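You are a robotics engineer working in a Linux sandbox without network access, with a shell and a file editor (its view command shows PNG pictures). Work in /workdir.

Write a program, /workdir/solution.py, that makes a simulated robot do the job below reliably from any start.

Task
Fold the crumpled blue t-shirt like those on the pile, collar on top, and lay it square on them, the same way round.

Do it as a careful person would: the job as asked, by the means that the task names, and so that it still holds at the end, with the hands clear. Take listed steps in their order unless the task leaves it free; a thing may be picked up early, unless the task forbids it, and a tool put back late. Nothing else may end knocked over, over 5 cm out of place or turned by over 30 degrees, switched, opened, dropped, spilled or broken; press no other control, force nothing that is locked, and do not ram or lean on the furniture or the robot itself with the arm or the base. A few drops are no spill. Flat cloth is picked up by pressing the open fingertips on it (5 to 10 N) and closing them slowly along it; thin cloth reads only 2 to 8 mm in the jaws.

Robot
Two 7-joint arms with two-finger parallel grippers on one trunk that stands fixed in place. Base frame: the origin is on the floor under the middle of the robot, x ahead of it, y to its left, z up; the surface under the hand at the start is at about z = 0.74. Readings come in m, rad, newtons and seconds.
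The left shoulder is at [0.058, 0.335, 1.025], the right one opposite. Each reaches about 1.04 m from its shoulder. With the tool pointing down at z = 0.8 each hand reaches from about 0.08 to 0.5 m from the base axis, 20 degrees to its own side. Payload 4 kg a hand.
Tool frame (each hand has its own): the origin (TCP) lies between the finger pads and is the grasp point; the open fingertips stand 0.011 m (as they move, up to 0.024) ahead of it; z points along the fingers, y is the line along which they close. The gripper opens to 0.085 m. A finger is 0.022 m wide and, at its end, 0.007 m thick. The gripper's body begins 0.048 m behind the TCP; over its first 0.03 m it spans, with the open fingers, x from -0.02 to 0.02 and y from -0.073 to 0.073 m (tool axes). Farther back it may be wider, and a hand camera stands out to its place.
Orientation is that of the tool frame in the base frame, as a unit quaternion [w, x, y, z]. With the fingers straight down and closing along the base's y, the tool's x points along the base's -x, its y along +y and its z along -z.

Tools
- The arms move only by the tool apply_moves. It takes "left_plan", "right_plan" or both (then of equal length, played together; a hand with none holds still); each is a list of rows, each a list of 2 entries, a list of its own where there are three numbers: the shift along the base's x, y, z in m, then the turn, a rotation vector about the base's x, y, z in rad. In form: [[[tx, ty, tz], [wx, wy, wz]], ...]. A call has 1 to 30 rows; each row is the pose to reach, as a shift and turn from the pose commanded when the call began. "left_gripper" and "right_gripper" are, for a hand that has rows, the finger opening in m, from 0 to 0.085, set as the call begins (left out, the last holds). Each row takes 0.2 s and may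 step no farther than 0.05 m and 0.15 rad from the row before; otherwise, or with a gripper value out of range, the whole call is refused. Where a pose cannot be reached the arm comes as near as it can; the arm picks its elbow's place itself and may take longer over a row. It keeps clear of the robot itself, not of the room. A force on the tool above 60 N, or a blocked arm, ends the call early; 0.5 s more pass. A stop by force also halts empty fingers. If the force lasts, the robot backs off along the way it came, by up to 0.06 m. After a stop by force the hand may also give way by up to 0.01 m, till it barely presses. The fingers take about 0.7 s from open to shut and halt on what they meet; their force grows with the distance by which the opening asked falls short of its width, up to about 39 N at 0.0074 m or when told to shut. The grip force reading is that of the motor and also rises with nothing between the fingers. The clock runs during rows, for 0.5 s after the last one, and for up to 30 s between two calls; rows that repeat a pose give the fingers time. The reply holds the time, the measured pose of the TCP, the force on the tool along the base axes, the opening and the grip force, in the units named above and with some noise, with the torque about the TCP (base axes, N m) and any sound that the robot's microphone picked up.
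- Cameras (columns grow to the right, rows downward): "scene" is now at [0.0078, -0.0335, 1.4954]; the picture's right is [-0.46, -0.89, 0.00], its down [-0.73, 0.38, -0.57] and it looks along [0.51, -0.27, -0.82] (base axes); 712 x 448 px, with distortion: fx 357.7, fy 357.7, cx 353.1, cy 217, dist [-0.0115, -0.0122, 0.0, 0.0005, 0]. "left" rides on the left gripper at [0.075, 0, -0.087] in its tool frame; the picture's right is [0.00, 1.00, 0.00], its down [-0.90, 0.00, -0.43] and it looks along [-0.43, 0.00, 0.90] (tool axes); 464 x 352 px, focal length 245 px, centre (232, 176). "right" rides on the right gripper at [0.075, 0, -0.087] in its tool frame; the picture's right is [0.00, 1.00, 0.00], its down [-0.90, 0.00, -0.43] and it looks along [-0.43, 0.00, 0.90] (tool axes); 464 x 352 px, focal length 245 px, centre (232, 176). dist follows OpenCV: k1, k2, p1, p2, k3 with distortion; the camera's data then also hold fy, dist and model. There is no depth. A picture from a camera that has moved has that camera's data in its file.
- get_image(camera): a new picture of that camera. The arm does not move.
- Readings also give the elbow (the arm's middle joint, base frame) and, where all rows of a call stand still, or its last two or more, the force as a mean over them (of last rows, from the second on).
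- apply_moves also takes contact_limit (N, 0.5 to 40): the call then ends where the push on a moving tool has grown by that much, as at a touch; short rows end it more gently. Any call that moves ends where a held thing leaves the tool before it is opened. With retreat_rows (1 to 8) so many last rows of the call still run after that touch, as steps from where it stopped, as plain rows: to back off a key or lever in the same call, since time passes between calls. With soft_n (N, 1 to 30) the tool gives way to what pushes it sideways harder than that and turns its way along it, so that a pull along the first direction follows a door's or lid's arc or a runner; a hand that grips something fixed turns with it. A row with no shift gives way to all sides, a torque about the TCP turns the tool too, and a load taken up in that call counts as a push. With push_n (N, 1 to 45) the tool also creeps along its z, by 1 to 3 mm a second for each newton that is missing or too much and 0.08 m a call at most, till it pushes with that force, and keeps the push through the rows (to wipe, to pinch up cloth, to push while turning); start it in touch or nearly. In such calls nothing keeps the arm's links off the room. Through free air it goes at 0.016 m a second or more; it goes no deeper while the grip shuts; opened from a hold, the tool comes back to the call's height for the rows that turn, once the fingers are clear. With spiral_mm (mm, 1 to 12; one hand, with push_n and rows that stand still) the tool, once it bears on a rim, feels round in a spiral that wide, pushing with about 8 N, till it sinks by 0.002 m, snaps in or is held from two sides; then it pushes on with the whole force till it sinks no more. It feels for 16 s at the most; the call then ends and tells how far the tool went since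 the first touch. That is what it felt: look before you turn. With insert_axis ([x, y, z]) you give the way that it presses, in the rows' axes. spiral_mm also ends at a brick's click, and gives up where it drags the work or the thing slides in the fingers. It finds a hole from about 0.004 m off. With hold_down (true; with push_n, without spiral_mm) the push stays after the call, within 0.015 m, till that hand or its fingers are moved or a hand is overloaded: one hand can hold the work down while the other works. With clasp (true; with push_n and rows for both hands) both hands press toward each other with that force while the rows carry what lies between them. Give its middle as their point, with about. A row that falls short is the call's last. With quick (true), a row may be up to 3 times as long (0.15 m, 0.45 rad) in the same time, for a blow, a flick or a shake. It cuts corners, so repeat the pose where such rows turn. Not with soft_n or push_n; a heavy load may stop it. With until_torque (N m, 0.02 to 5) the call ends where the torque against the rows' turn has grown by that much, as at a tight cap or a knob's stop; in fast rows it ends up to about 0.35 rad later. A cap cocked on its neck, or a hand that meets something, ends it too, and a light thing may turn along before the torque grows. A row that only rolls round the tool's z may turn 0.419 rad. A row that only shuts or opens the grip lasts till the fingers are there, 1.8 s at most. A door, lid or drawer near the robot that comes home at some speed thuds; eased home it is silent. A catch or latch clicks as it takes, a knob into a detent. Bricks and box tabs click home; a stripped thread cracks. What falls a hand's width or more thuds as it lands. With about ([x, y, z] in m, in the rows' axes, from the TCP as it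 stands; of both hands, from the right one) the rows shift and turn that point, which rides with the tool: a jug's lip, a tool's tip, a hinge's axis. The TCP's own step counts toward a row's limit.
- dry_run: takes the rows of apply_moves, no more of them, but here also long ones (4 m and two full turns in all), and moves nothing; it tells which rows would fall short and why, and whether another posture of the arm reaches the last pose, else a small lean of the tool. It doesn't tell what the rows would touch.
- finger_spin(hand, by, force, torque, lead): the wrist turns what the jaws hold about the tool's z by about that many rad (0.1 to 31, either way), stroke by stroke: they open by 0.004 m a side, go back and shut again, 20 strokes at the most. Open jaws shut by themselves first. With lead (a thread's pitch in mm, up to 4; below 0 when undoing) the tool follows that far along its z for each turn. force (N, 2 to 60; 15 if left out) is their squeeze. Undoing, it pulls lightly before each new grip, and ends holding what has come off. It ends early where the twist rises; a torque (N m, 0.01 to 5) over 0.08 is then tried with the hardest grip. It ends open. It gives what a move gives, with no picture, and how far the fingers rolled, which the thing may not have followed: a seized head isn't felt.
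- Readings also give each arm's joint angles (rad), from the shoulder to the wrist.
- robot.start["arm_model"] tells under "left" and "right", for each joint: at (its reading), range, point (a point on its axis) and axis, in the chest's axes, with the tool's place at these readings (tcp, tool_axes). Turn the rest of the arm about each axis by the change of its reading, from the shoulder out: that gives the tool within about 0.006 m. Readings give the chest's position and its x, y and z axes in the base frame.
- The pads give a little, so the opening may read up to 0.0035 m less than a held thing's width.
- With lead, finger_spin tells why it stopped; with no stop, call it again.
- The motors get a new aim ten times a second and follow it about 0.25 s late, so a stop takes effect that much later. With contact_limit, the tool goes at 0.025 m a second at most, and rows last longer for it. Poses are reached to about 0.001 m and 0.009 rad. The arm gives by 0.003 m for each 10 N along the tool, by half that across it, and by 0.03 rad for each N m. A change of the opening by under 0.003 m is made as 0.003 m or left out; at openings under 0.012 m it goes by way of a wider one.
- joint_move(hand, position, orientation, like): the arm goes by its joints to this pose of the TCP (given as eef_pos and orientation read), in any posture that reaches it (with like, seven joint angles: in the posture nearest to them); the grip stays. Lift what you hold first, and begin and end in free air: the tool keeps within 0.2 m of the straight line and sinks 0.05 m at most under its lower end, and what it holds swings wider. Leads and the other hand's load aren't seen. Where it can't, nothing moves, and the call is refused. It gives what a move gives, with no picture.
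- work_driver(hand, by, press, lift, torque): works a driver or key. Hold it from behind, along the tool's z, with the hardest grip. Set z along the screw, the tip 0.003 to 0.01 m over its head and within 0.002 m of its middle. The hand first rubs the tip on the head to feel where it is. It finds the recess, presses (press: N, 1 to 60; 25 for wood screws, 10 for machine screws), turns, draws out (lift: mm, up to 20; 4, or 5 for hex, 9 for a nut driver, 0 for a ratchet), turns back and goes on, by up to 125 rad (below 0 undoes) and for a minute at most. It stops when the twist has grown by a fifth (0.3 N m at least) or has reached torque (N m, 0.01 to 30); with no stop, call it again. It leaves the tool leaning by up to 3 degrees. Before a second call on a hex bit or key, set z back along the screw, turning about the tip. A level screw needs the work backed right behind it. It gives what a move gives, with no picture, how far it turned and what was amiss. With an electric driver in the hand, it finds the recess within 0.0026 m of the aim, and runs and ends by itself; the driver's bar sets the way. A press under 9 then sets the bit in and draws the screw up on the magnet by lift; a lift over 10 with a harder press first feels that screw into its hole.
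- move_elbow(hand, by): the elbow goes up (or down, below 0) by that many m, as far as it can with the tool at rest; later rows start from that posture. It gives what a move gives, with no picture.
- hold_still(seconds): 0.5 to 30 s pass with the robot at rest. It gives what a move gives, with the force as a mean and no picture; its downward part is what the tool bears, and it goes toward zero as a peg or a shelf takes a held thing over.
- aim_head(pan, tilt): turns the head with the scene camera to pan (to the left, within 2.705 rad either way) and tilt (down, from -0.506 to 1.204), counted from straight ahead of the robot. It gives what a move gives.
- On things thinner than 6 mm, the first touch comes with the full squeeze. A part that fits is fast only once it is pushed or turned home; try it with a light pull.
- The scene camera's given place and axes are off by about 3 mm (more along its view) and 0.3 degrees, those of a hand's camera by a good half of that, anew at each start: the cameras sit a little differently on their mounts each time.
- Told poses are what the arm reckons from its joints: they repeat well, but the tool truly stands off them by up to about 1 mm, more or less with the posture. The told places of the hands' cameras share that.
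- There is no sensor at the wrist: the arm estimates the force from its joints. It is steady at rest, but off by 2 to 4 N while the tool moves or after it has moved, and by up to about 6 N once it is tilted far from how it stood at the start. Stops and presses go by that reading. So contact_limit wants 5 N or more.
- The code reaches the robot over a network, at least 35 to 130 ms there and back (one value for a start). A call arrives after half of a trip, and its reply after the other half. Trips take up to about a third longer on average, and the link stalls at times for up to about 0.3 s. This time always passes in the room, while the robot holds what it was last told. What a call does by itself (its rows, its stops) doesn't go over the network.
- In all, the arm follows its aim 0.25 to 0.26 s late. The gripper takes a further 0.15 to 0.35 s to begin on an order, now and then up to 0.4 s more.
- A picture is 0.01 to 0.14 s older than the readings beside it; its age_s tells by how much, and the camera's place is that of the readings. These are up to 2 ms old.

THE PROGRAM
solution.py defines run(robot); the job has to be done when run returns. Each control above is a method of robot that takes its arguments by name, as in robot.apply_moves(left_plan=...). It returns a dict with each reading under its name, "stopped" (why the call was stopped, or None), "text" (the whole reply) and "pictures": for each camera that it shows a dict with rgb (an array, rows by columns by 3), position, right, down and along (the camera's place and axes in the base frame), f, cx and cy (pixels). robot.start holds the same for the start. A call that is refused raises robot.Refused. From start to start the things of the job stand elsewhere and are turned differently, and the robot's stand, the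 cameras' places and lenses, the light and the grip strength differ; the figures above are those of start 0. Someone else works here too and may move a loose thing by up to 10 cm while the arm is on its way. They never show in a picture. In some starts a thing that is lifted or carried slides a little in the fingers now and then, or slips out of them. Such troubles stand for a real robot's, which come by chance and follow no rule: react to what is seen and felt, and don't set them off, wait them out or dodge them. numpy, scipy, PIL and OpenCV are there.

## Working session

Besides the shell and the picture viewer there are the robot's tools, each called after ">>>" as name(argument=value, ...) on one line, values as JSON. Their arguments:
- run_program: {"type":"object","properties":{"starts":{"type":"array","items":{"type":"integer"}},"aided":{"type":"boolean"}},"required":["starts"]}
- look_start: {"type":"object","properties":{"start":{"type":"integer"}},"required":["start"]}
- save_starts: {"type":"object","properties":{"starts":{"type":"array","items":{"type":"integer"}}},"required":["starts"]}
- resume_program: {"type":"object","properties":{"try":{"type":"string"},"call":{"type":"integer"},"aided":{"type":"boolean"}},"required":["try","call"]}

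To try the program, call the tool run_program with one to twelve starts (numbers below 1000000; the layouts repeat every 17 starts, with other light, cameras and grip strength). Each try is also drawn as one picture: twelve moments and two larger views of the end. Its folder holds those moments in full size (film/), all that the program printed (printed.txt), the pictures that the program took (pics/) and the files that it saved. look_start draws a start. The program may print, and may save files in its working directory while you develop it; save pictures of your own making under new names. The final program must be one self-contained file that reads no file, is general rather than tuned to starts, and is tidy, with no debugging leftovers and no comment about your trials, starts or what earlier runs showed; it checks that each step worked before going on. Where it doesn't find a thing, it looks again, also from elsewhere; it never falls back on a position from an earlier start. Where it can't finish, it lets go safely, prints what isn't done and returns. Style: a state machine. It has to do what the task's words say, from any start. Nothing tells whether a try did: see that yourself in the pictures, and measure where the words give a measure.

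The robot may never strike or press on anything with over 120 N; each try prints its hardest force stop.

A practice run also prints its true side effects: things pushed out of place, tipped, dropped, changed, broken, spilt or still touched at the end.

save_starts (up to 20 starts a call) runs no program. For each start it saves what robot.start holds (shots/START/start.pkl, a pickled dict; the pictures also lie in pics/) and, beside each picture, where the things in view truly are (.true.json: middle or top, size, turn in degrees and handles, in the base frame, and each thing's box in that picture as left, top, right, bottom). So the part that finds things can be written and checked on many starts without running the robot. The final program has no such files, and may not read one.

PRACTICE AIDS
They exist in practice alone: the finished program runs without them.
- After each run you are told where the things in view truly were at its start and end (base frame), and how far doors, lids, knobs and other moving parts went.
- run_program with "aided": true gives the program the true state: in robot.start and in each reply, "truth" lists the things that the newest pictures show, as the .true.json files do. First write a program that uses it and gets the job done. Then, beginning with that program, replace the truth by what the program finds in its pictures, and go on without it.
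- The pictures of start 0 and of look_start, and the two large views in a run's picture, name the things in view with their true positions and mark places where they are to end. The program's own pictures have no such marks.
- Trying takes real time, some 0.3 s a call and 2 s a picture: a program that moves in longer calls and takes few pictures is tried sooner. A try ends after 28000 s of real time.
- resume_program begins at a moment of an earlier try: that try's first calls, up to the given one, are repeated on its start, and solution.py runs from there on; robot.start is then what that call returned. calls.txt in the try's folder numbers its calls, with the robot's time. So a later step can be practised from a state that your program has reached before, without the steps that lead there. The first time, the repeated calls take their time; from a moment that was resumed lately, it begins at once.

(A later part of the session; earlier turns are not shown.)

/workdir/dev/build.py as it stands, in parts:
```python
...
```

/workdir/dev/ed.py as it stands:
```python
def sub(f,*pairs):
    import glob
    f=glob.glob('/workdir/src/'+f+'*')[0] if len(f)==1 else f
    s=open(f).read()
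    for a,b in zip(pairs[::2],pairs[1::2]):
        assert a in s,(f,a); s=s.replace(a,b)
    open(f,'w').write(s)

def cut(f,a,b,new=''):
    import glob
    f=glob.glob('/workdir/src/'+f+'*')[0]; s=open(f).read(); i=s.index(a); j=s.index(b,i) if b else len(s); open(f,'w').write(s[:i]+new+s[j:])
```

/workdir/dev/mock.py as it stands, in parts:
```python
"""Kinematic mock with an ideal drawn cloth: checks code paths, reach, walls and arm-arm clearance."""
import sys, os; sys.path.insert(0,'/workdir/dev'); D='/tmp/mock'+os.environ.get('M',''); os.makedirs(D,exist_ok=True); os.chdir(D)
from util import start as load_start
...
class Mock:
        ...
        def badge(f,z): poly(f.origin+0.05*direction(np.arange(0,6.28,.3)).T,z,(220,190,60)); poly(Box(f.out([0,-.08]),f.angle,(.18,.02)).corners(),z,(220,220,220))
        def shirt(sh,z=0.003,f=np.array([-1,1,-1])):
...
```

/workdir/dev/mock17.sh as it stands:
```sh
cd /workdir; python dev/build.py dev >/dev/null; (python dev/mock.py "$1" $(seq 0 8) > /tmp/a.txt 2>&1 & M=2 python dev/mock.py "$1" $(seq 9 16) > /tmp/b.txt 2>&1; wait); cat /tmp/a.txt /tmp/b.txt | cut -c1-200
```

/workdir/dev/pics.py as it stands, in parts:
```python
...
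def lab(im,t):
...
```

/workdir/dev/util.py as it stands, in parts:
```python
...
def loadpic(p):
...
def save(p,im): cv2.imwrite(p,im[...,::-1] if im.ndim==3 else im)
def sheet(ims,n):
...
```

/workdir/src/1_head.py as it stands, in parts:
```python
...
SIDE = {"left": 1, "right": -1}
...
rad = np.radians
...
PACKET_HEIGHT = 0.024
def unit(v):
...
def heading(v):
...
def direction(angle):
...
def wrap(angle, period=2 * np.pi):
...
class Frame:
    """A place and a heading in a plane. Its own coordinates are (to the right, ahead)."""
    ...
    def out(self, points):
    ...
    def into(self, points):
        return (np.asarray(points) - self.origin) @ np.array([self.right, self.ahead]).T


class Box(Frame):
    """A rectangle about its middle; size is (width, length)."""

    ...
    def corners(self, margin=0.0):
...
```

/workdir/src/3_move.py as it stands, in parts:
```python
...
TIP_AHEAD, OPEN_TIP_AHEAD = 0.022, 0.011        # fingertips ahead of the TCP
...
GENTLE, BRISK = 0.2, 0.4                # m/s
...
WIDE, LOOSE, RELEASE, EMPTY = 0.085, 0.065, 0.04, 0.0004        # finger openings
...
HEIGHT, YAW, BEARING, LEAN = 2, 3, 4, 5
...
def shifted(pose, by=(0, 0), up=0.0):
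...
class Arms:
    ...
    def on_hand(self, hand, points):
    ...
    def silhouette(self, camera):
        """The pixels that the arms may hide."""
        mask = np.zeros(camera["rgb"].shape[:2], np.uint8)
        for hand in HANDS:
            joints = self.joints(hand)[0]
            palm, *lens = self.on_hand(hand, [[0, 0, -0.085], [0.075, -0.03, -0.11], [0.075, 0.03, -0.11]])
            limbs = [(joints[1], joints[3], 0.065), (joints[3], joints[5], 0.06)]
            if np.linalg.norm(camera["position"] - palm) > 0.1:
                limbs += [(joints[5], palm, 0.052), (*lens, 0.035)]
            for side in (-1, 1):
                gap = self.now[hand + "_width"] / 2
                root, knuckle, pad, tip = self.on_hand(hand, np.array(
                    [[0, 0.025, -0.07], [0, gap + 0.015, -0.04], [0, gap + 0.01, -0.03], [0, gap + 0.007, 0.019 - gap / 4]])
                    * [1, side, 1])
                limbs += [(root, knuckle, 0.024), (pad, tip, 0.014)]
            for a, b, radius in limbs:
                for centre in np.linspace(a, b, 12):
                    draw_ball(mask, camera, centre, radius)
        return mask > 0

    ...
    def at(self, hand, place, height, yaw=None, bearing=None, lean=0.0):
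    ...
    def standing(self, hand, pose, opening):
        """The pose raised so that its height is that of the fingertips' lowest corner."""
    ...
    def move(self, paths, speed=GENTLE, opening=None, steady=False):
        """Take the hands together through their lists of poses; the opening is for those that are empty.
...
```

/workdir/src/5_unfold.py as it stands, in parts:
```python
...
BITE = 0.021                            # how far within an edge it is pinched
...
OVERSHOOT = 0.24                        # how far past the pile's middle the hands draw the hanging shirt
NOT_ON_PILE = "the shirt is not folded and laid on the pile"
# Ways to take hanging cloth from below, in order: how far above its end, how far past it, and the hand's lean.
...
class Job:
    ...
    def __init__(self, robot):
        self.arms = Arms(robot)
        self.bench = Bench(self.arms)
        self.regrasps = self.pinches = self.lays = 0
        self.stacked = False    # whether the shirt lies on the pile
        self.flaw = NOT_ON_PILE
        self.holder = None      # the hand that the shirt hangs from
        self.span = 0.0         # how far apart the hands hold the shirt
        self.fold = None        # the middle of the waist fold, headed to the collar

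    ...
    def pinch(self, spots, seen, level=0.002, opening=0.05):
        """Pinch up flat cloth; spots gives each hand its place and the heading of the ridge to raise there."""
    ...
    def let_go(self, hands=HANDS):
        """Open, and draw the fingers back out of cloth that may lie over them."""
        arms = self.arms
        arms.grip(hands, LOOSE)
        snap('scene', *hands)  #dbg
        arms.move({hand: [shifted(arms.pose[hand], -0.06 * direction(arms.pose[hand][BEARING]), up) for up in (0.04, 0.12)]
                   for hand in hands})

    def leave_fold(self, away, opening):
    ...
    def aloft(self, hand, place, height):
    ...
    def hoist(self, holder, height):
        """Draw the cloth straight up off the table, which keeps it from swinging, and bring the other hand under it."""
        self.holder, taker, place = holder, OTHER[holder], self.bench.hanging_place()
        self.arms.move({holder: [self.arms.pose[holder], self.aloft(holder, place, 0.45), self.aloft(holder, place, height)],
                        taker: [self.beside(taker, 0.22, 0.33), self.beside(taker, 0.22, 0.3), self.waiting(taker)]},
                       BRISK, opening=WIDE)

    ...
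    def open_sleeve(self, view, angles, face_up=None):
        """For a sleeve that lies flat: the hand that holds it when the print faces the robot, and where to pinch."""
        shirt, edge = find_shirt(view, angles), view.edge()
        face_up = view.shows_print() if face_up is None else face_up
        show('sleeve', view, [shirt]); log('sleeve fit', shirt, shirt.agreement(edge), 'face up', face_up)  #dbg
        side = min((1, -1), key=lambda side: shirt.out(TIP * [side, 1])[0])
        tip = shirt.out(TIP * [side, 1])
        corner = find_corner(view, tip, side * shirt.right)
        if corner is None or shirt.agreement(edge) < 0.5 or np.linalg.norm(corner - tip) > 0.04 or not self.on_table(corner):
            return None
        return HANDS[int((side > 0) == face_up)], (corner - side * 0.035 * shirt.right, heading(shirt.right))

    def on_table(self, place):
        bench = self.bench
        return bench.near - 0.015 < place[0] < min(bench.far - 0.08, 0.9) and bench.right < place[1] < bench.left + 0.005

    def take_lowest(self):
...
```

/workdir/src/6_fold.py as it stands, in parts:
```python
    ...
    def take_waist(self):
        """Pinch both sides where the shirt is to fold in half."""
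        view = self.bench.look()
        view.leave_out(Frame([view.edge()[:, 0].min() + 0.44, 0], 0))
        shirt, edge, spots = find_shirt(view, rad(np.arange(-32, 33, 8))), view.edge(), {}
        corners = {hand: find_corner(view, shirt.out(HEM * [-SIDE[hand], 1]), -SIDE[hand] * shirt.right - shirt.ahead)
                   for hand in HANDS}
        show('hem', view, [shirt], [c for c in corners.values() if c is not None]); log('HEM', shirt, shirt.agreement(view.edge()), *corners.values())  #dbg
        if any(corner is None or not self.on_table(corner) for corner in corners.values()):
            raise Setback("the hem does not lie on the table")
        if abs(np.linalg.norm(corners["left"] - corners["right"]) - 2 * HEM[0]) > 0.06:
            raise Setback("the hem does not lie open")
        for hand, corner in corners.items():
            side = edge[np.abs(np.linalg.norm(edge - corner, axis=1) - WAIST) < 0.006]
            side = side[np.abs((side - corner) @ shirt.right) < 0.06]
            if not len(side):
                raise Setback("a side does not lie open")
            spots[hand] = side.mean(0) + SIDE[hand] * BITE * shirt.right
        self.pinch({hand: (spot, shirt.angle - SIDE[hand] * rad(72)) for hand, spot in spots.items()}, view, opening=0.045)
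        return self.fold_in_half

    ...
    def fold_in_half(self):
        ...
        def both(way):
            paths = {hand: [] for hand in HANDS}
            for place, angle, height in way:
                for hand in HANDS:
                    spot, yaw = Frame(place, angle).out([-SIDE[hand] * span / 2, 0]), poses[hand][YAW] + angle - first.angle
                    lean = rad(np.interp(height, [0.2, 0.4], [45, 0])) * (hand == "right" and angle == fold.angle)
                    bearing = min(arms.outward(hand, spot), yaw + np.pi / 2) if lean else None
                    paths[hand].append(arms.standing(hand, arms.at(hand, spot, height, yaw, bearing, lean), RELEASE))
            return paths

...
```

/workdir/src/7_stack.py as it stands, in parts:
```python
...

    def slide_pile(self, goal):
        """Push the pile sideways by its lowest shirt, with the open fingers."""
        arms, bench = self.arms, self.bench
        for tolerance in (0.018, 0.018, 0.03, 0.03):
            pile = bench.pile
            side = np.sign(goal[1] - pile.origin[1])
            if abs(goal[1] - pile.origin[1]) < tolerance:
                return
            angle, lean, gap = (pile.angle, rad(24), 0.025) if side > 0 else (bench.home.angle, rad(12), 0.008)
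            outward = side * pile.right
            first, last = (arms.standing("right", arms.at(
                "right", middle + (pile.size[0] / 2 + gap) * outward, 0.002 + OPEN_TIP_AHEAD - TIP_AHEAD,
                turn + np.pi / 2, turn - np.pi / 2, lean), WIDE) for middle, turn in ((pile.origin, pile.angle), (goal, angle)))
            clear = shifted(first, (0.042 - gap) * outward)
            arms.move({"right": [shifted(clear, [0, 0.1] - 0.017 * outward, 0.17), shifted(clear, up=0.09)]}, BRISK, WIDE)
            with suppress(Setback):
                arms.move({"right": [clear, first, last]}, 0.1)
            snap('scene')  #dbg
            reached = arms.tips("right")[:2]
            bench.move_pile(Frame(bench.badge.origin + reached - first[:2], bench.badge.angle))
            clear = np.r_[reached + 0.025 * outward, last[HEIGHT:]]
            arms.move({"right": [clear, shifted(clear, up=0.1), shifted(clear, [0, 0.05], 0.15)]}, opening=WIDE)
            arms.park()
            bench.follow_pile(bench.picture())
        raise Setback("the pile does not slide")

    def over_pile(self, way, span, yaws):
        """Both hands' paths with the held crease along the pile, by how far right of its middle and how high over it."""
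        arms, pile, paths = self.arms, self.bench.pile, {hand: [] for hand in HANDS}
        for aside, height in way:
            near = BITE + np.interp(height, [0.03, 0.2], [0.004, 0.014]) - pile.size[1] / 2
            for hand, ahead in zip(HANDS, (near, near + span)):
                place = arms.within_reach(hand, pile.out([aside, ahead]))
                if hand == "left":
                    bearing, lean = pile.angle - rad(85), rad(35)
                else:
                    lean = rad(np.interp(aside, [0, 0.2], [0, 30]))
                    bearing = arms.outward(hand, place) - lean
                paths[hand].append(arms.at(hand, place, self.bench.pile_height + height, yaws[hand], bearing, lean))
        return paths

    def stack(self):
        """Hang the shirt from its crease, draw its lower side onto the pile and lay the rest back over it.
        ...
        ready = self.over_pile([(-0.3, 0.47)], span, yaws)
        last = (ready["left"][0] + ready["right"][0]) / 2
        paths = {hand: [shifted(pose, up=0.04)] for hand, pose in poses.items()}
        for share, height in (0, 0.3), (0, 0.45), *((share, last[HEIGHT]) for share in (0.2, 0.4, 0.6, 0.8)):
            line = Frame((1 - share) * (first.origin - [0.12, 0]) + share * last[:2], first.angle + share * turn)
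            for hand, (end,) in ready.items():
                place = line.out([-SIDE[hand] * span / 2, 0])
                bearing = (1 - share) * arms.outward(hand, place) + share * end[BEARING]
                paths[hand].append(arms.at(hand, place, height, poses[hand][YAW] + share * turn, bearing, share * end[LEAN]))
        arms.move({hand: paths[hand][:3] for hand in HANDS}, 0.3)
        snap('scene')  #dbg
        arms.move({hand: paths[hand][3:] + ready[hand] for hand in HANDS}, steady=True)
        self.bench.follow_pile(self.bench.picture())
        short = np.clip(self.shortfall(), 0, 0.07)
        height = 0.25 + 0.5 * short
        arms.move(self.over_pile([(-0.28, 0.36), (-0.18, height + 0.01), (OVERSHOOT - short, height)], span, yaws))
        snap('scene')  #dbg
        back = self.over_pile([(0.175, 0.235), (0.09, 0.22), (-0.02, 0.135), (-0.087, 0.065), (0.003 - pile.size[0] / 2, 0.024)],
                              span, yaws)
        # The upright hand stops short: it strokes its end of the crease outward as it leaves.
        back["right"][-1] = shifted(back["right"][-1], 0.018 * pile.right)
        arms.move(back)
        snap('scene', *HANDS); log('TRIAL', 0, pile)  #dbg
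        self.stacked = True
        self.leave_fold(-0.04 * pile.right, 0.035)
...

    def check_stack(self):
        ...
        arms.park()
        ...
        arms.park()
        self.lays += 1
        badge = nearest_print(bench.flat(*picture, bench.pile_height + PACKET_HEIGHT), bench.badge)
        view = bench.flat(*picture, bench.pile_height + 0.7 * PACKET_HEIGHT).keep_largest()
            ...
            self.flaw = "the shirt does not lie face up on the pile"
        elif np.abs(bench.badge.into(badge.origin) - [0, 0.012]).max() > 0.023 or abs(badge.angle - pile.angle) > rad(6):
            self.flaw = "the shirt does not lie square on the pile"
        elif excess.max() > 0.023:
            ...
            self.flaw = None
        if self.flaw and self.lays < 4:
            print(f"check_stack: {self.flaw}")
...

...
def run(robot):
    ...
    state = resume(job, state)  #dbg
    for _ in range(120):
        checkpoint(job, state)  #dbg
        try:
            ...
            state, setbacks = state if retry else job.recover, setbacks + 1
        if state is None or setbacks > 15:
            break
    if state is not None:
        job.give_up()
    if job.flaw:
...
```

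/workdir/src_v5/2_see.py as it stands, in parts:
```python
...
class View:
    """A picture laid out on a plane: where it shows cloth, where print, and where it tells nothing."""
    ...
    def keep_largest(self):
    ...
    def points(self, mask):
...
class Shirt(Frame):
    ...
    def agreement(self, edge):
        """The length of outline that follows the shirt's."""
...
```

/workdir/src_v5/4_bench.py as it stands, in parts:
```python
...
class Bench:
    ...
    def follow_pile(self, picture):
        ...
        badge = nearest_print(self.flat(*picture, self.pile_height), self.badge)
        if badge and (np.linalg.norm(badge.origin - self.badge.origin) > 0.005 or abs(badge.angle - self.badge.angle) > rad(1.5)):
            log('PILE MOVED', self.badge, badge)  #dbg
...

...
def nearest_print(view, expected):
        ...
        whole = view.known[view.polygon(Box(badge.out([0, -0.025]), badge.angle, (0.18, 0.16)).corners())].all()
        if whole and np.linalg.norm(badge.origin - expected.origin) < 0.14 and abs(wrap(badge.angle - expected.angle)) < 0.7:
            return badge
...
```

```bash
cd /workdir && sed -i "48s/0.004)/0.005)/" dev/mock.py && cat > /tmp/e3.py <<'EOF'
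import sys; sys.path.insert(0,'/workdir/dev')
from ed import *
sub('3','''                root, knuckle, pad, tip = self.on_hand(hand, np.array(
                    [[0, 0.025, -0.07], [0, gap + 0.015, -0.04], [0, gap + 0.01, -0.03], [0, gap + 0.007, 0.019 - gap / 4]])
                    * [1, side, 1])
''','''                finger = (0.025, -0.07), (gap + 0.015, -0.04), (gap + 0.01, -0.03), (gap + 0.007, 0.019 - gap / 4)
                root, knuckle, pad, tip = self.on_hand(hand, [[0, side * y, z] for y, z in finger])
''')
sub('1','''        return (np.asarray(points) - self.origin) @ np.array([self.right, self.ahead]).T
''','''        return (np.asarray(points) - self.origin) @ np.array([self.right, self.ahead]).T

    def near(self, other, distance, angle):
        return np.linalg.norm(self.origin - other.origin) < distance and abs(wrap(self.angle - other.angle)) < angle
''')
sub('4',"if badge and (np.linalg.norm(badge.origin - self.badge.origin) > 0.005 or abs(badge.angle - self.badge.angle) > rad(1.5)):","if badge and not badge.near(self.badge, 0.005, rad(1.5)):",
"if whole and np.linalg.norm(badge.origin - expected.origin) < 0.14 and abs(wrap(badge.angle - expected.angle)) < 0.7:","if whole and badge.near(expected, 0.14, 0.7):")
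sub('5','''        arms.move({hand: [shifted(arms.pose[hand], -0.06 * direction(arms.pose[hand][BEARING]), up) for up in (0.04, 0.12)]
                   for hand in hands})
''','''        arms.move({hand: [shifted(pose, -0.06 * direction(pose[BEARING]), up) for up in (0.04, 0.12)]
                   for hand, pose in arms.pose.items() if hand in hands})
''',
'''[self.arms.pose[holder], self.aloft(holder, place, 0.45), self.aloft(holder, place, height)],''',
'''[self.arms.pose[holder]] + [self.aloft(holder, place, up) for up in (0.45, height)],''',
'''        if corner is None or shirt.agreement(edge) < 0.5 or np.linalg.norm(corner - tip) > 0.04 or not self.on_table(corner):
            return None
''','''        if not self.on_table(corner) or shirt.agreement(edge) < 0.5 or np.linalg.norm(corner - tip) > 0.04:
            return None
''',
'''        return bench.near - 0.015 < place[0] < min(bench.far - 0.08, 0.9) and bench.right < place[1] < bench.left + 0.005
''','''        return (place is not None and bench.near - 0.015 < place[0] < min(bench.far - 0.08, 0.9)
                and bench.right < place[1] < bench.left + 0.005)
''')
sub('6','''        if any(corner is None or not self.on_table(corner) for corner in corners.values()):''','''        if not all(map(self.on_table, corners.values())):''',
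'''            spots[hand] = side.mean(0) + SIDE[hand] * BITE * shirt.right
        self.pinch({hand: (spot, shirt.angle - SIDE[hand] * rad(72)) for hand, spot in spots.items()}, view, opening=0.045)
''','''            spots[hand] = side.mean(0) + SIDE[hand] * BITE * shirt.right, shirt.angle - SIDE[hand] * rad(72)
        self.pinch(spots, view, opening=0.045)
''',
'''                    spot, yaw = Frame(place, angle).out([-SIDE[hand] * span / 2, 0]), poses[hand][YAW] + angle - first.angle
''','''                    spot = Frame(place, angle).out([-SIDE[hand] * span / 2, 0])
                    yaw = poses[hand][YAW] + angle - first.angle
''')
sub('7','''            first, last = (arms.standing("right", arms.at(
                "right", middle + (pile.size[0] / 2 + gap) * outward, 0.002 + OPEN_TIP_AHEAD - TIP_AHEAD,
                turn + np.pi / 2, turn - np.pi / 2, lean), WIDE) for middle, turn in ((pile.origin, pile.angle), (goal, angle)))
''','''            flank = (pile.size[0] / 2 + gap) * outward
            first, last = self.pushing(pile.origin + flank, pile.angle, lean), self.pushing(goal + flank, angle, lean)
''',
'''            arms.move({"right": [shifted(clear, [0, 0.1] - 0.017 * outward, 0.17), shifted(clear, up=0.09)]}, BRISK, WIDE)
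''','''            above = shifted(clear, [0, 0.1] - 0.017 * outward, 0.17)
            arms.move({"right": [above, shifted(clear, up=0.09)]}, BRISK, WIDE)
''',
'''    def slide_pile(self, goal):
''','''    def pushing(self, place, angle, lean):
        pose = self.arms.at("right", place, OPEN_TIP_AHEAD - TIP_AHEAD, angle + np.pi / 2, angle - np.pi / 2, lean)
        return self.arms.standing("right", shifted(pose, up=0.002), WIDE)

    def slide_pile(self, goal):
''',
'''"""Both hands' paths with the held crease along the pile, by how far right of its middle and how high over it."""''',
'''"""Paths that keep the held crease along the pile; way lists how far right of its middle and how high."""''',
'''                paths[hand].append(arms.at(hand, place, height, poses[hand][YAW] + share * turn, bearing, share * end[LEAN]))
''','''                yaw = poses[hand][YAW] + share * turn
                paths[hand].append(arms.at(hand, place, height, yaw, bearing, share * end[LEAN]))
''',
'''        back = self.over_pile([(0.175, 0.235), (0.09, 0.22), (-0.02, 0.135), (-0.087, 0.065), (0.003 - pile.size[0] / 2, 0.024)],
                              span, yaws)
''','''        way = (0.175, 0.235), (0.09, 0.22), (-0.02, 0.135), (-0.087, 0.065), (0.003 - pile.size[0] / 2, PACKET_HEIGHT)
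        back = self.over_pile(way, span, yaws)
''',
'''        elif np.abs(bench.badge.into(badge.origin) - [0, 0.012]).max() > 0.023 or abs(badge.angle - pile.angle) > rad(6):
''','''        elif not badge.near(Frame(bench.badge.out([0, 0.012]), pile.angle), 0.024, rad(6)):
''')
EOF
python /tmp/e3.py; bash dev/mock17.sh "dict(setbacks=3)"; python dev/mock.py "dict(setbacks=4,bad=1,fail=('stack',3,'right'))" 9 2 | cut -c1-200;  python dev/build.py final; python dev/unused.py
```

```text
START 0 time 206 last return_pile
START 1 time 205 last return_pile take_lr
START 2 time 216 last return_pile take_lr fetch_r returnr
     survey HEAD 0.034 14 right
     fold_in_half ARMS<5cm 0.031 67 [0, 2]
     stack SILL<5cm 0.021 88 right
START 3 time 216 last return_pile returnr
     stack ARMS<5cm 0.011 82 [3, 2]
START 4 time 210 last return_pile
START 5 time 217 last return_pile surveyr fold_il
     fetch_pile WALL<5cm 0.015 72 [ 0.46 -1.02  0.78  0.02]
START 6 time 208 last return_pile take_lr returnr
     stack SILL<5cm 0.016 83 right
START 7 time 210 last return_pile
START 8 time 212 last return_pile fold_il
START 9 time 213 last return_pile fold_il
START 10 time 213 last return_pile returnr
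START 11 time 211 last return_pile fold_il
START 12 time 204 last return_pile
START 13 time 216 last return_pile stackl returnr
START 14 time 209 last return_pile fold_il
START 15 time 210 last return_pile take_lr returnr
     fetch_pile WALL<5cm 0.011 69 [ 0.66 -0.56  0.84  0.02]
     stack SILL<5cm 0.016 83 right
START 16 time 204 last return_pile
     lay_by_sleeves BACK 0.011 46 left
stack: injected
check_stack: the shirt sticks out from the pile
START 9 time 627 last return_pile fold_il fold_il fold_il
stack: injected
check_stack: the shirt sticks out from the pile
START 2 time 639 last return_pile take_lr fetch_r returnr take_lr fetch_r returnr take_lr fetch_r returnr
     survey HEAD 0.034 14 right
     fold_in_half ARMS<5cm 0.033 156 [0, 2]
     stack SILL<5cm 0.021 280 right
     recover SILL<5cm 0.04 89 right
1308 lines
```

```bash
cd /workdir && for d in runs/016_start*; do echo $d $(tail -1 $d/calls.txt | cut -d' ' -f1-3) $(grep "=====" $d/log.txt | tail -1) $(grep -c "=====" $d/log.txt); done
```

```text
runs/016_start53 254 435.2 s ===== return_pile call 246.0 wall 4823.3392 28
runs/016_start54 307 483.0 s ===== check_stack call 307.0 wall 5433.0469 33
runs/016_start56 140 240.4 s ===== return_pile call 134.0 wall 2414.7844 14
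runs/016_start57 340 490.1 s ===== take_lowest call 340.0 wall 5588.1702 28
runs/016_start58 304 499.5 s ===== check_stack call 304.0 wall 5547.5527 32
runs/016_start59 283 506.9 s ===== return_pile call 257.0 wall 3096.1872 20
runs/016_start60 137 231.6 s ===== return_pile call 131.0 wall 2493.7305 14
runs/016_start63 310 470.7 s ===== take_waist call 310.0 wall 5213.9918 33
runs/016_start64 219 363.4 s ===== return_pile call 206.0 wall 3614.4533 23
runs/016_start65 210 331.9 s ===== return_pile call 204.0 wall 3745.7193 22
runs/016_start66 128 165.2 s ===== unstack call 121.0 wall 1844.7393 28
runs/016_start67 137 209.4 s ===== return_pile call 131.0 wall 2367.9157 14
```

```bash
cd /workdir && cat > /tmp/e4.py <<'EOF'
import sys; sys.path.insert(0,'/workdir/dev')
from ed import *
sub('5',"self.regrasps = self.pinches = self.lays = 0","self.regrasps = self.pinches = 0",
'NOT_ON_PILE = "the','LAST_REFOLD, TIME_LIMIT = 1000, 1500    # s\nNOT_ON_PILE = "the')
sub('7',"        self.lays += 1\n","",
"if self.flaw and self.lays < 4:",'if self.flaw and arms.now["time_s"] < LAST_REFOLD:',
"    for _ in range(120):\n",'    while state and setbacks < 20 and job.arms.now["time_s"] < TIME_LIMIT:\n',
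'''        if state is None or setbacks > 15:
            break
    if state is not None:
''','''    if state:
''')
EOF
python /tmp/e4.py; grep -n "lays" dev/mock.py dev/hooks.py | cut -c1-220; grep -n time_s dev/*.py | cut -c1-160
```

```text
dev/mock.py:81:        if st=='check_stack' and job.lays<V.get('bad',0): poly(Box(s.pile.out([0.1,-0.17]),0,(.1,.1)).corners(),0.04,blue)
dev/hooks.py:35:        log(f" #{G['n']} {control} {what} real {time.time()-t:.0f} t={r['time_s']}", *[f"| {self.tips(h).round(3)} F{r[h+'_force']} w{r[h+'_widt
dev/hooks.py:66:        if robot.start['time_s'] > 1:
dev/lib0.py:18:        print(f"#{s.n} {name} real {time.time()-t:.1f} t={L['time_s']} stop={r.get('stopped')} "+' | '.join(f"{L[h+'_eef_pos']} F{L[h+'_force']} 
dev/mock.py:16:        r=dict(s.start); r['time_s']=round(s.t,1); r['stopped']=None
dev/mock0.py:12:        r=dict(s.start); r['time_s']=round(s.t,1); r['text']=str(s.q)
```

```bash
cd /workdir && sed -i "81s/job.lays<V.get('bad',0)/s.t<V.get('bad',0)*450/" dev/mock.py && python dev/build.py dev && python dev/mock.py "dict(setbacks=30,bad=9,limit=99999)" 9 | cut -c1-200; python dev/build.py final; python dev/unused.py; tail -32 solution.py; cp -r src src_v6
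```

```text
1423 lines
check_stack: the shirt sticks out from the pile
check_stack: the shirt sticks out from the pile
check_stack: the shirt sticks out from the pile
check_stack: the shirt sticks out from the pile
Not done: the shirt sticks out from the pile.
START 9 time 1095 last return_pile fold_il fold_il fold_il fold_il fold_il
1306 lines
        arms.park(hands)

    def give_up(self):
        """Put down what is held, clear the hands and put the pile back."""
        with suppress(Setback, self.arms.robot.Refused):
            if self.arms.holding:
                self.keep_one_hand()
                self.put_down()
        with suppress(Setback, self.arms.robot.Refused):
            self.clear_hands(HANDS)
            if self.bench.pile:
                self.return_pile()


def run(robot):
    job = Job(robot)
    state, retry, setbacks = job.survey, False, 0
    while state and setbacks < 20 and job.arms.now["time_s"] < TIME_LIMIT:
        try:
            if retry:
                job.clear_hands(HANDS)
            state, retry = state(), False
        except (Setback, robot.Refused) as reason:
            print(f"{state.__name__}: {reason}")
            retry = state == job.return_pile or isinstance(reason, LookAgain) and state != job.spread
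            state, setbacks = state if retry else job.recover, setbacks + 1
    if state:
        job.give_up()
    if job.flaw:
        print(f"Not done: {job.flaw}.")
    if job.bench.pile and np.linalg.norm(job.bench.pile.origin - job.bench.home.origin) > 0.04:
        print("Not done: the pile is not back in its place.")
```

>>> run_program(starts=[68,69,70,71,72,74,75,76,78,79,80,83])

```text
start 68: the program ran to its end; ended at 302 s after 141 calls; force stops 0; side effects: none; picture: runs/017_start68/film.png
truly, at the start (base frame, m): blue work t-shirt middle [0.508, -0.066, 0.782], its own corners (two of the hem, then the upper outer ends) [[0.439, -0.111, 0.741], [0.535, -0.095, 0.799], [0.455, -0.18, 0.741], [0.476, -0.05, 0.741]], the middle of its top edge [0.515, -0.151, 0.742], 14% lying open; folded blue t-shirt middle [0.577, -0.415, 0.769], turned -79.0 degrees; folded blue t-shirt middle [0.581, -0.414, 0.749], turned -82.0 degrees
truly, at the end (base frame, m): blue work t-shirt middle [0.572, -0.42, 0.789], its own corners (two of the hem, then the upper outer ends) [[0.712, -0.324, 0.785], [0.722, -0.436, 0.78], [0.615, -0.363, 0.78], [0.625, -0.458, 0.787]], the middle of its top edge [0.743, -0.38, 0.781], 29% lying open

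start 69: the program ran to its end; ended at 219 s after 110 calls; force stops 0; side effects: none; picture: runs/017_start69/film.png
truly, at the start (base frame, m): blue work t-shirt middle [0.431, -0.024, 0.782], its own corners (two of the hem, then the upper outer ends) [[0.358, -0.064, 0.741], [0.455, -0.055, 0.799], [0.369, -0.134, 0.741], [0.4, -0.006, 0.741]], the middle of its top edge [0.431, -0.11, 0.742], 14% lying open; folded blue t-shirt middle [0.459, -0.383, 0.769], turned -86.0 degrees; folded blue t-shirt middle [0.464, -0.387, 0.749], turned -89.0 degrees
truly, at the end (base frame, m): blue work t-shirt middle [0.446, -0.386, 0.79], its own corners (two of the hem, then the upper outer ends) [[0.592, -0.309, 0.781], [0.598, -0.429, 0.78], [0.495, -0.337, 0.78], [0.497, -0.365, 0.794]], the middle of its top edge [0.622, -0.372, 0.781], 29% lying open

start 70: the program ran to its end; ended at 285 s after 131 calls; force stops 0; side effects: none; picture: runs/017_start70/film.png
truly, at the start (base frame, m): blue work t-shirt middle [0.401, 0.097, 0.782], its own corners (two of the hem, then the upper outer ends) [[0.319, 0.085, 0.741], [0.414, 0.06, 0.799], [0.306, 0.015, 0.741], [0.378, 0.125, 0.741]], the middle of its top edge [0.372, 0.017, 0.742], 14% lying open; folded blue t-shirt middle [0.448, -0.233, 0.769], turned -100.0 degrees; folded blue t-shirt middle [0.451, -0.242, 0.749], turned -103.0 degrees
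truly, at the end (base frame, m): blue work t-shirt middle [0.434, -0.232, 0.789], its own corners (two of the hem, then the upper outer ends) [[0.567, -0.243, 0.781], [0.579, -0.333, 0.781], [0.504, -0.196, 0.781], [0.466, -0.286, 0.785]], the middle of its top edge [0.609, -0.262, 0.781], 29% lying open
take_lowest: stopped in row 16 (right hand): the arm was blocked (upper arm on something outside); the commanded pose is now the measured one

start 71: the program ran to its end; ended at 301 s after 146 calls; force stops 0; side effects: none; picture: runs/017_start71/film.png
truly, at the start (base frame, m): blue work t-shirt middle [0.56, -0.129, 0.782], its own corners (two of the hem, then the upper outer ends) [[0.512, -0.197, 0.741], [0.596, -0.146, 0.799], [0.553, -0.255, 0.741], [0.525, -0.127, 0.741]], the middle of its top edge [0.598, -0.206, 0.742], 14% lying open; folded blue t-shirt middle [0.731, -0.449, 0.769], turned -93.0 degrees; folded blue t-shirt middle [0.736, -0.461, 0.749], turned -96.0 degrees
truly, at the end (base frame, m): blue work t-shirt middle [0.711, -0.453, 0.79], its own corners (two of the hem, then the upper outer ends) [[0.853, -0.401, 0.781], [0.849, -0.525, 0.78], [0.764, -0.416, 0.78], [0.795, -0.453, 0.785]], the middle of its top edge [0.889, -0.47, 0.781], 30% lying open

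start 72: the program ran to its end; ended at 233 s after 106 calls; force stops 0; side effects: none; picture: runs/017_start72/film.png
truly, at the start (base frame, m): blue work t-shirt middle [0.536, -0.217, 0.782], its own corners (two of the hem, then the upper outer ends) [[0.472, -0.269, 0.741], [0.566, -0.243, 0.799], [0.496, -0.335, 0.741], [0.503, -0.205, 0.741]], the middle of its top edge [0.552, -0.301, 0.742], 14% lying open; folded blue t-shirt middle [0.616, -0.595, 0.769], turned -84.0 degrees; folded blue t-shirt middle [0.621, -0.597, 0.749], turned -87.0 degrees
truly, at the end (base frame, m): blue work t-shirt middle [0.606, -0.6, 0.789], its own corners (two of the hem, then the upper outer ends) [[0.745, -0.531, 0.781], [0.75, -0.63, 0.781], [0.646, -0.54, 0.78], [0.675, -0.635, 0.79]], the middle of its top edge [0.789, -0.594, 0.781], 30% lying open

start 74: the program ran to its end; ended at 294 s after 146 calls; force stops 0; side effects: none; picture: runs/017_start74/film.png
truly, at the start (base frame, m): blue work t-shirt middle [0.393, 0.118, 0.782], its own corners (two of the hem, then the upper outer ends) [[0.314, 0.094, 0.741], [0.41, 0.082, 0.799], [0.31, 0.024, 0.741], [0.367, 0.142, 0.741]], the middle of its top edge [0.375, 0.034, 0.742], 14% lying open; folded blue t-shirt middle [0.495, -0.314, 0.769], turned -91.0 degrees; folded blue t-shirt middle [0.501, -0.324, 0.749], turned -93.0 degrees
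truly, at the end (base frame, m): blue work t-shirt middle [0.476, -0.323, 0.79], its own corners (two of the hem, then the upper outer ends) [[0.636, -0.276, 0.781], [0.618, -0.367, 0.781], [0.531, -0.265, 0.78], [0.517, -0.368, 0.789]], the middle of its top edge [0.655, -0.336, 0.781], 28% lying open

start 75: the program ran to its end; ended at 236 s after 114 calls; force stops 0; side effects: none; picture: runs/017_start75/film.png
truly, at the start (base frame, m): blue work t-shirt middle [0.561, -0.313, 0.782], its own corners (two of the hem, then the upper outer ends) [[0.494, -0.362, 0.741], [0.589, -0.34, 0.799], [0.514, -0.43, 0.741], [0.528, -0.299, 0.741]], the middle of its top edge [0.572, -0.398, 0.742], 14% lying open; folded blue t-shirt middle [0.606, -0.66, 0.769], turned -91.0 degrees; folded blue t-shirt middle [0.612, -0.67, 0.749], turned -94.0 degrees
truly, at the end (base frame, m): blue work t-shirt middle [0.585, -0.671, 0.79], its own corners (two of the hem, then the upper outer ends) [[0.675, -0.574, 0.784], [0.684, -0.729, 0.785], [0.649, -0.634, 0.78], [0.666, -0.696, 0.784]], the middle of its top edge [0.777, -0.685, 0.781], 32% lying open

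start 76: the program ran to its end; ended at 237 s after 110 calls; force stops 0; side effects: none; picture: runs/017_start76/film.png
truly, at the start (base frame, m): blue work t-shirt middle [0.493, -0.332, 0.782], its own corners (two of the hem, then the upper outer ends) [[0.416, -0.364, 0.741], [0.514, -0.366, 0.799], [0.421, -0.435, 0.741], [0.464, -0.312, 0.741]], the middle of its top edge [0.484, -0.418, 0.742], 14% lying open; folded blue t-shirt middle [0.559, -0.724, 0.769], turned -96.0 degrees; folded blue t-shirt middle [0.562, -0.737, 0.749], turned -99.0 degrees
truly, at the end (base frame, m): blue work t-shirt middle [0.529, -0.728, 0.789], its own corners (two of the hem, then the upper outer ends) [[0.667, -0.727, 0.781], [0.67, -0.817, 0.781], [0.581, -0.676, 0.78], [0.586, -0.781, 0.785]], the middle of its top edge [0.707, -0.763, 0.781], 29% lying open

start 78: the program ran to its end; ended at 238 s after 110 calls; force stops 0; side effects: none; picture: runs/017_start78/film.png
truly, at the start (base frame, m): blue work t-shirt middle [0.584, -0.244, 0.782], its own corners (two of the hem, then the upper outer ends) [[0.518, -0.294, 0.741], [0.612, -0.271, 0.799], [0.539, -0.362, 0.741], [0.55, -0.231, 0.741]], the middle of its top edge [0.597, -0.329, 0.742], 14% lying open; folded blue t-shirt middle [0.637, -0.656, 0.769], turned -87.0 degrees; folded blue t-shirt middle [0.642, -0.661, 0.749], turned -90.0 degrees
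truly, at the end (base frame, m): blue work t-shirt middle [0.623, -0.666, 0.791], its own corners (two of the hem, then the upper outer ends) [[0.758, -0.595, 0.781], [0.749, -0.698, 0.78], [0.664, -0.614, 0.78], [0.705, -0.696, 0.791]], the middle of its top edge [0.808, -0.664, 0.781], 29% lying open

start 79: the program ran to its end; ended at 344 s after 167 calls; force stops 0; side effects: none; picture: runs/017_start79/film.png
truly, at the start (base frame, m): blue work t-shirt middle [0.425, -0.253, 0.782], its own corners (two of the hem, then the upper outer ends) [[0.358, -0.302, 0.741], [0.453, -0.28, 0.799], [0.378, -0.369, 0.741], [0.392, -0.239, 0.741]], the middle of its top edge [0.436, -0.338, 0.742], 14% lying open; folded blue t-shirt middle [0.571, -0.662, 0.769], turned -89.0 degrees; folded blue t-shirt middle [0.577, -0.669, 0.749], turned -91.0 degrees
truly, at the end (base frame, m): blue work t-shirt middle [0.556, -0.673, 0.789], its own corners (two of the hem, then the upper outer ends) [[0.686, -0.631, 0.781], [0.687, -0.733, 0.781], [0.602, -0.633, 0.78], [0.629, -0.717, 0.785]], the middle of its top edge [0.752, -0.67, 0.781], 31% lying open
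fold_in_half: stopped in row 3 (left hand): the held thing left the tool; the commanded pose is now the measured one

start 80: the program ran to its end; ended at 299 s after 145 calls; force stops 0; side effects: none; picture: runs/017_start80/film.png
truly, at the start (base frame, m): blue work t-shirt middle [0.407, -0.006, 0.782], its own corners (two of the hem, then the upper outer ends) [[0.33, -0.035, 0.741], [0.427, -0.04, 0.799], [0.331, -0.106, 0.741], [0.379, 0.016, 0.741]], the middle of its top edge [0.395, -0.091, 0.742], 14% lying open; folded blue t-shirt middle [0.569, -0.401, 0.769], turned -92.0 degrees; folded blue t-shirt middle [0.574, -0.412, 0.749], turned -94.0 degrees
truly, at the end (base frame, m): blue work t-shirt middle [0.538, -0.416, 0.791], its own corners (two of the hem, then the upper outer ends) [[0.672, -0.382, 0.787], [0.674, -0.474, 0.781], [0.575, -0.367, 0.78], [0.598, -0.438, 0.79]], the middle of its top edge [0.718, -0.442, 0.781], 29% lying open
take_waist: a side does not lie open

start 83: the program ran to its end; ended at 549 s after 275 calls; force stops 0; side effects: none; picture: runs/017_start83/film.png
truly, at the start (base frame, m): blue work t-shirt middle [0.596, 0.064, 0.782], its own corners (two of the hem, then the upper outer ends) [[0.54, 0.003, 0.741], [0.629, 0.043, 0.799], [0.574, -0.059, 0.741], [0.561, 0.071, 0.741]], the middle of its top edge [0.624, -0.017, 0.742], 14% lying open; folded blue t-shirt middle [0.627, -0.383, 0.769], turned -92.0 degrees; folded blue t-shirt middle [0.632, -0.394, 0.749], turned -94.0 degrees
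truly, at the end (base frame, m): blue work t-shirt middle [0.618, -0.395, 0.789], its own corners (two of the hem, then the upper outer ends) [[0.748, -0.356, 0.781], [0.753, -0.469, 0.781], [0.672, -0.351, 0.78], [0.694, -0.435, 0.785]], the middle of its top edge [0.807, -0.409, 0.781], 31% lying open
```

```bash
cd /workdir && cp solution.py final_017.py && ls runs/017_start68 runs/017_start68/film && ls runs/017_start68/pics | tail -12 && cat runs/017_start*/printed.txt
```

```text
runs/017_start68:
calls.txt
film
film.png
pics
printed.txt
solution.py

runs/017_start68/film:
00_0s.png
01_28s.png
02_44s.png
03_64s.png
04_92s.png
05_114s.png
06_128s.png
07_168s.png
08_227s.png
09_263s.png
10_277s.png
11_302s.png
136_scene.json
136_scene.png
137_scene.json
137_scene.png
139_scene.json
139_scene.png
147_scene.json
147_scene.png
158_right.json
158_right.png
165_scene.json
165_scene.png
take_lowest: stopped in row 16 (right hand): the arm was blocked (upper arm on something outside); the commanded pose is now the measured one
fold_in_half: stopped in row 3 (left hand): the held thing left the tool; the commanded pose is now the measured one
take_waist: a side does not lie open
```

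View /workdir/runs/017_start68/film.png

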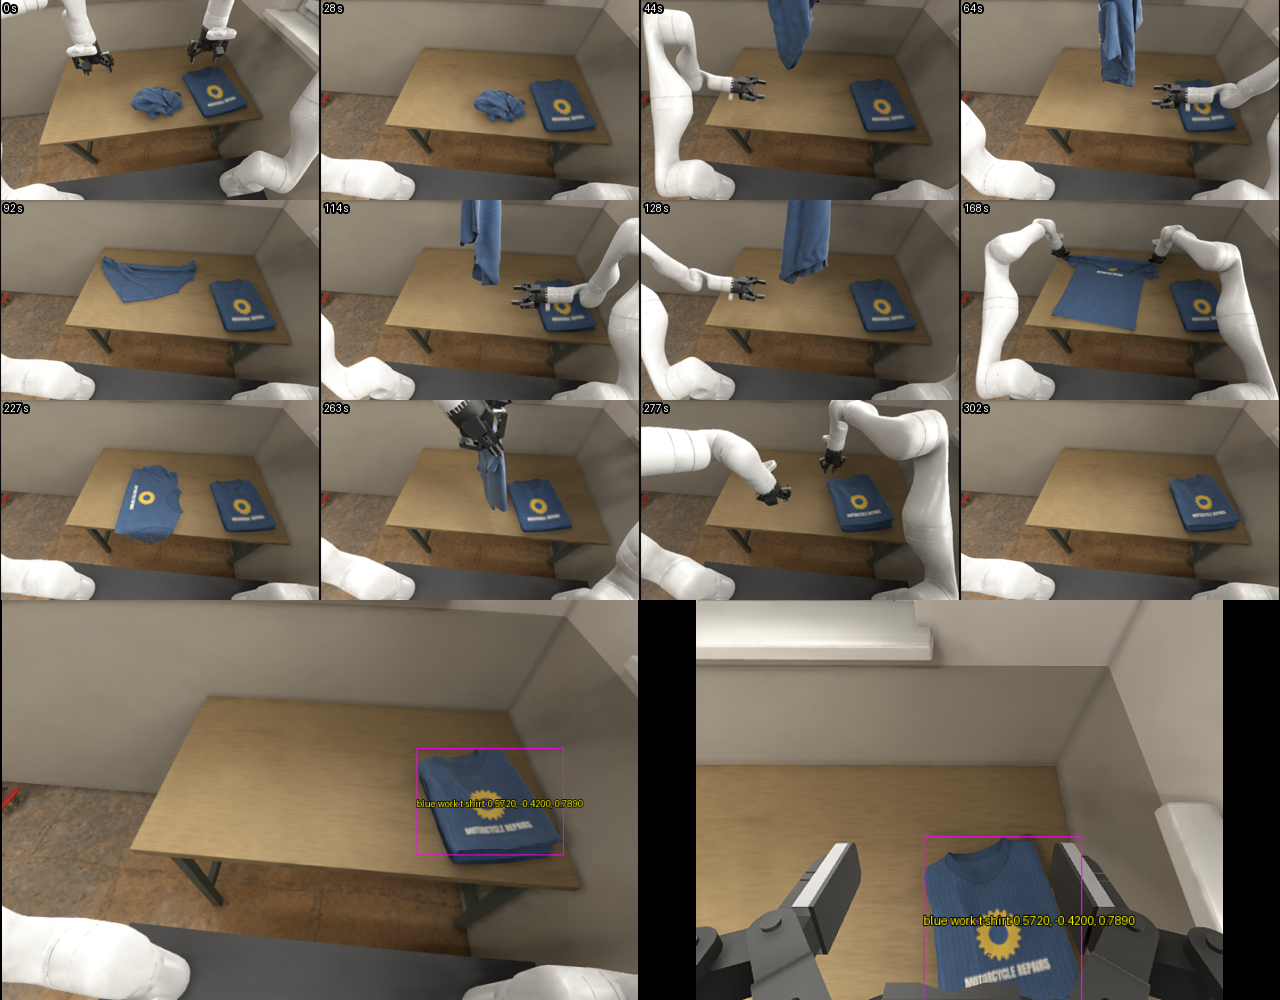

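```bash
cd /workdir && cat dev/lib.py | cut -c1-220; cat > dev/judge.py <<'EOF'
"""judge.py RUN: rectified overhead picture of each packet with the pile's outline, and its measures"""
import sys,glob,json; sys.path.insert(0,'/workdir/dev'); exec(open('/workdir/dev/lib.py').read())
from pics import lab,sheet,save
ims=[]
for d in sorted(glob.glob(f'/workdir/runs/{sys.argv[1]}_start*'),key=lambda d:int(d.split('start')[1])):
    if len(sys.argv)>2 and d.split('start')[1] not in sys.argv[2:]: continue
    c=loadpic(sorted(glob.glob(d+'/pics/*_right.png'))[-1])
    R,D,A=(np.array(c[k]) for k in('right','down','along')); X=-0.9*D-0.43*A; Z=-0.43*D+0.9*A; X,Z=unit(X),unit(Z)
    tips=c['position']-0.075*X+0.109*Z; a=heading(R)+np.pi/2
    pile=Box(Frame(tips[:2],a).out([0,0.125]),a,(0.276,0.344))
    View.STEP=0.001
    def V_(h): return View(c,np.zeros(c['rgb'].shape[:2],bool),(-0.24,-0.21),(0.24,0.21),lambda v,u:(*np.moveaxis(pile.out(np.stack([u,-v],-1)),-1,0),0.779+h))
    v=V_(0.015).keep_largest(); P=v.points(v.cloth); u,w=P[:,1],-P[:,0]
    def prof(a,b,rng,f): return np.array([f(b[abs(a-x)<0.004]) for x in rng])
    ys=np.arange(-0.13,0.131,0.01); xs=np.arange(-0.12,0.121,0.01)
    L,Rr,N=prof(w,u,ys,np.min),prof(w,u,ys,np.max),prof(u,w,xs,np.min)
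    f=lambda a:'%4d %4d %4d'%tuple(np.round(1000*np.r_[a.min(),np.median(a),a.max()]))
    print(d.split('_')[-1],'left',f(L),'| right',f(Rr),'| near',f(N),'| far %d'%(1000*w.max()),'| width %d len %d'%(1000*np.median(Rr-L),1000*(w.max()-np.median(N))),'| ext',np.round(1000*np.r_[u.min(),u.max()]),'skew %.1f %.1f'%tuple(np.degrees([np.polyfit(ys,q,1)[0] for q in(L,Rr)])))
    im=np.ascontiguousarray(np.clip(v.rgb*1.35,0,255).astype(np.uint8))
    cv2.rectangle(im,(210-143,240-197),(210+143,240+175),(255,255,255),1); cv2.rectangle(im,(210-168,240-222),(210+168,240+200),(255,0,0),1)
    ims.append(lab(im,d.split('/')[-1]))
save('/tmp/s.png',sheet(ims,4))
EOF
python dev/judge.py 017
```

```text
import sys; sys.path.insert(0,'/workdir/dev')
from pics import index, lab, rd
from util import loadpic, save, sheet, start as load_start
exec(compile(open('/workdir/solution.py').read(),'/workdir/solution.py','exec'))
def log(*a): pass
def flat(c,h,lo=(0.12,-1.28),hi=(1.28,0.98)): return View(c,np.zeros(c['rgb'].shape[:2],bool),lo,hi,lambda x,y:(x,y,TABLE+h))
start68 left -152 -147 -141 | right  143  147  149 | near -172 -172 -164 | far 194 | width 295 len 366 | ext [-152.  149.] skew -0.1 -1.0
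start69 left -156 -153 -150 | right  144  146  147 | near -169 -169 -162 | far 186 | width 298 len 355 | ext [-156.  147.] skew -0.9 0.1
start70 left -156 -147 -143 | right  142  143  144 | near -171 -170 -163 | far 190 | width 289 len 360 | ext [-156.  144.] skew 1.4 0.0
start71 left -154 -148 -144 | right  150  155  156 | near -174 -171 -166 | far 187 | width 303 len 358 | ext [-154.  156.] skew -1.1 -0.7
start72 left -156 -149 -143 | right  145  149  150 | near -175 -174 -167 | far 189 | width 295 len 363 | ext [-156.  150.] skew 2.0 -1.1
start74 left -155 -143 -137 | right  139  144  146 | near -170 -169 -163 | far 189 | width 287 len 358 | ext [-155.  146.] skew 2.5 1.4
start75 left -160 -153 -151 | right  153  154  155 | near -182 -172 -166 | far 195 | width 307 len 367 | ext [-160.  155.] skew -1.4 -0.1
start76 left -152 -142 -137 | right  147  148  149 | near -170 -169 -166 | far 188 | width 290 len 357 | ext [-153.  149.] skew 1.1 0.1
start78 left -152 -144 -143 | right  143  146  148 | near -166 -164 -160 | far 189 | width 291 len 353 | ext [-152.  148.] skew 0.4 0.3
start79 left -150 -145 -145 | right  149  156  159 | near -171 -169 -165 | far 194 | width 301 len 363 | ext [-150.  159.] skew 0.6 -2.3
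start80 left -152 -147 -145 | right  149  150  152 | near -177 -173 -169 | far 178 | width 296 len 351 | ext [-152.  152.] skew 0.6 -0.4
start83 left -155 -149 -145 | right  151  152  155 | near -174 -173 -168 | far 195 | width 303 len 368 | ext [-155.  155.] skew 0.3 -0.6
```

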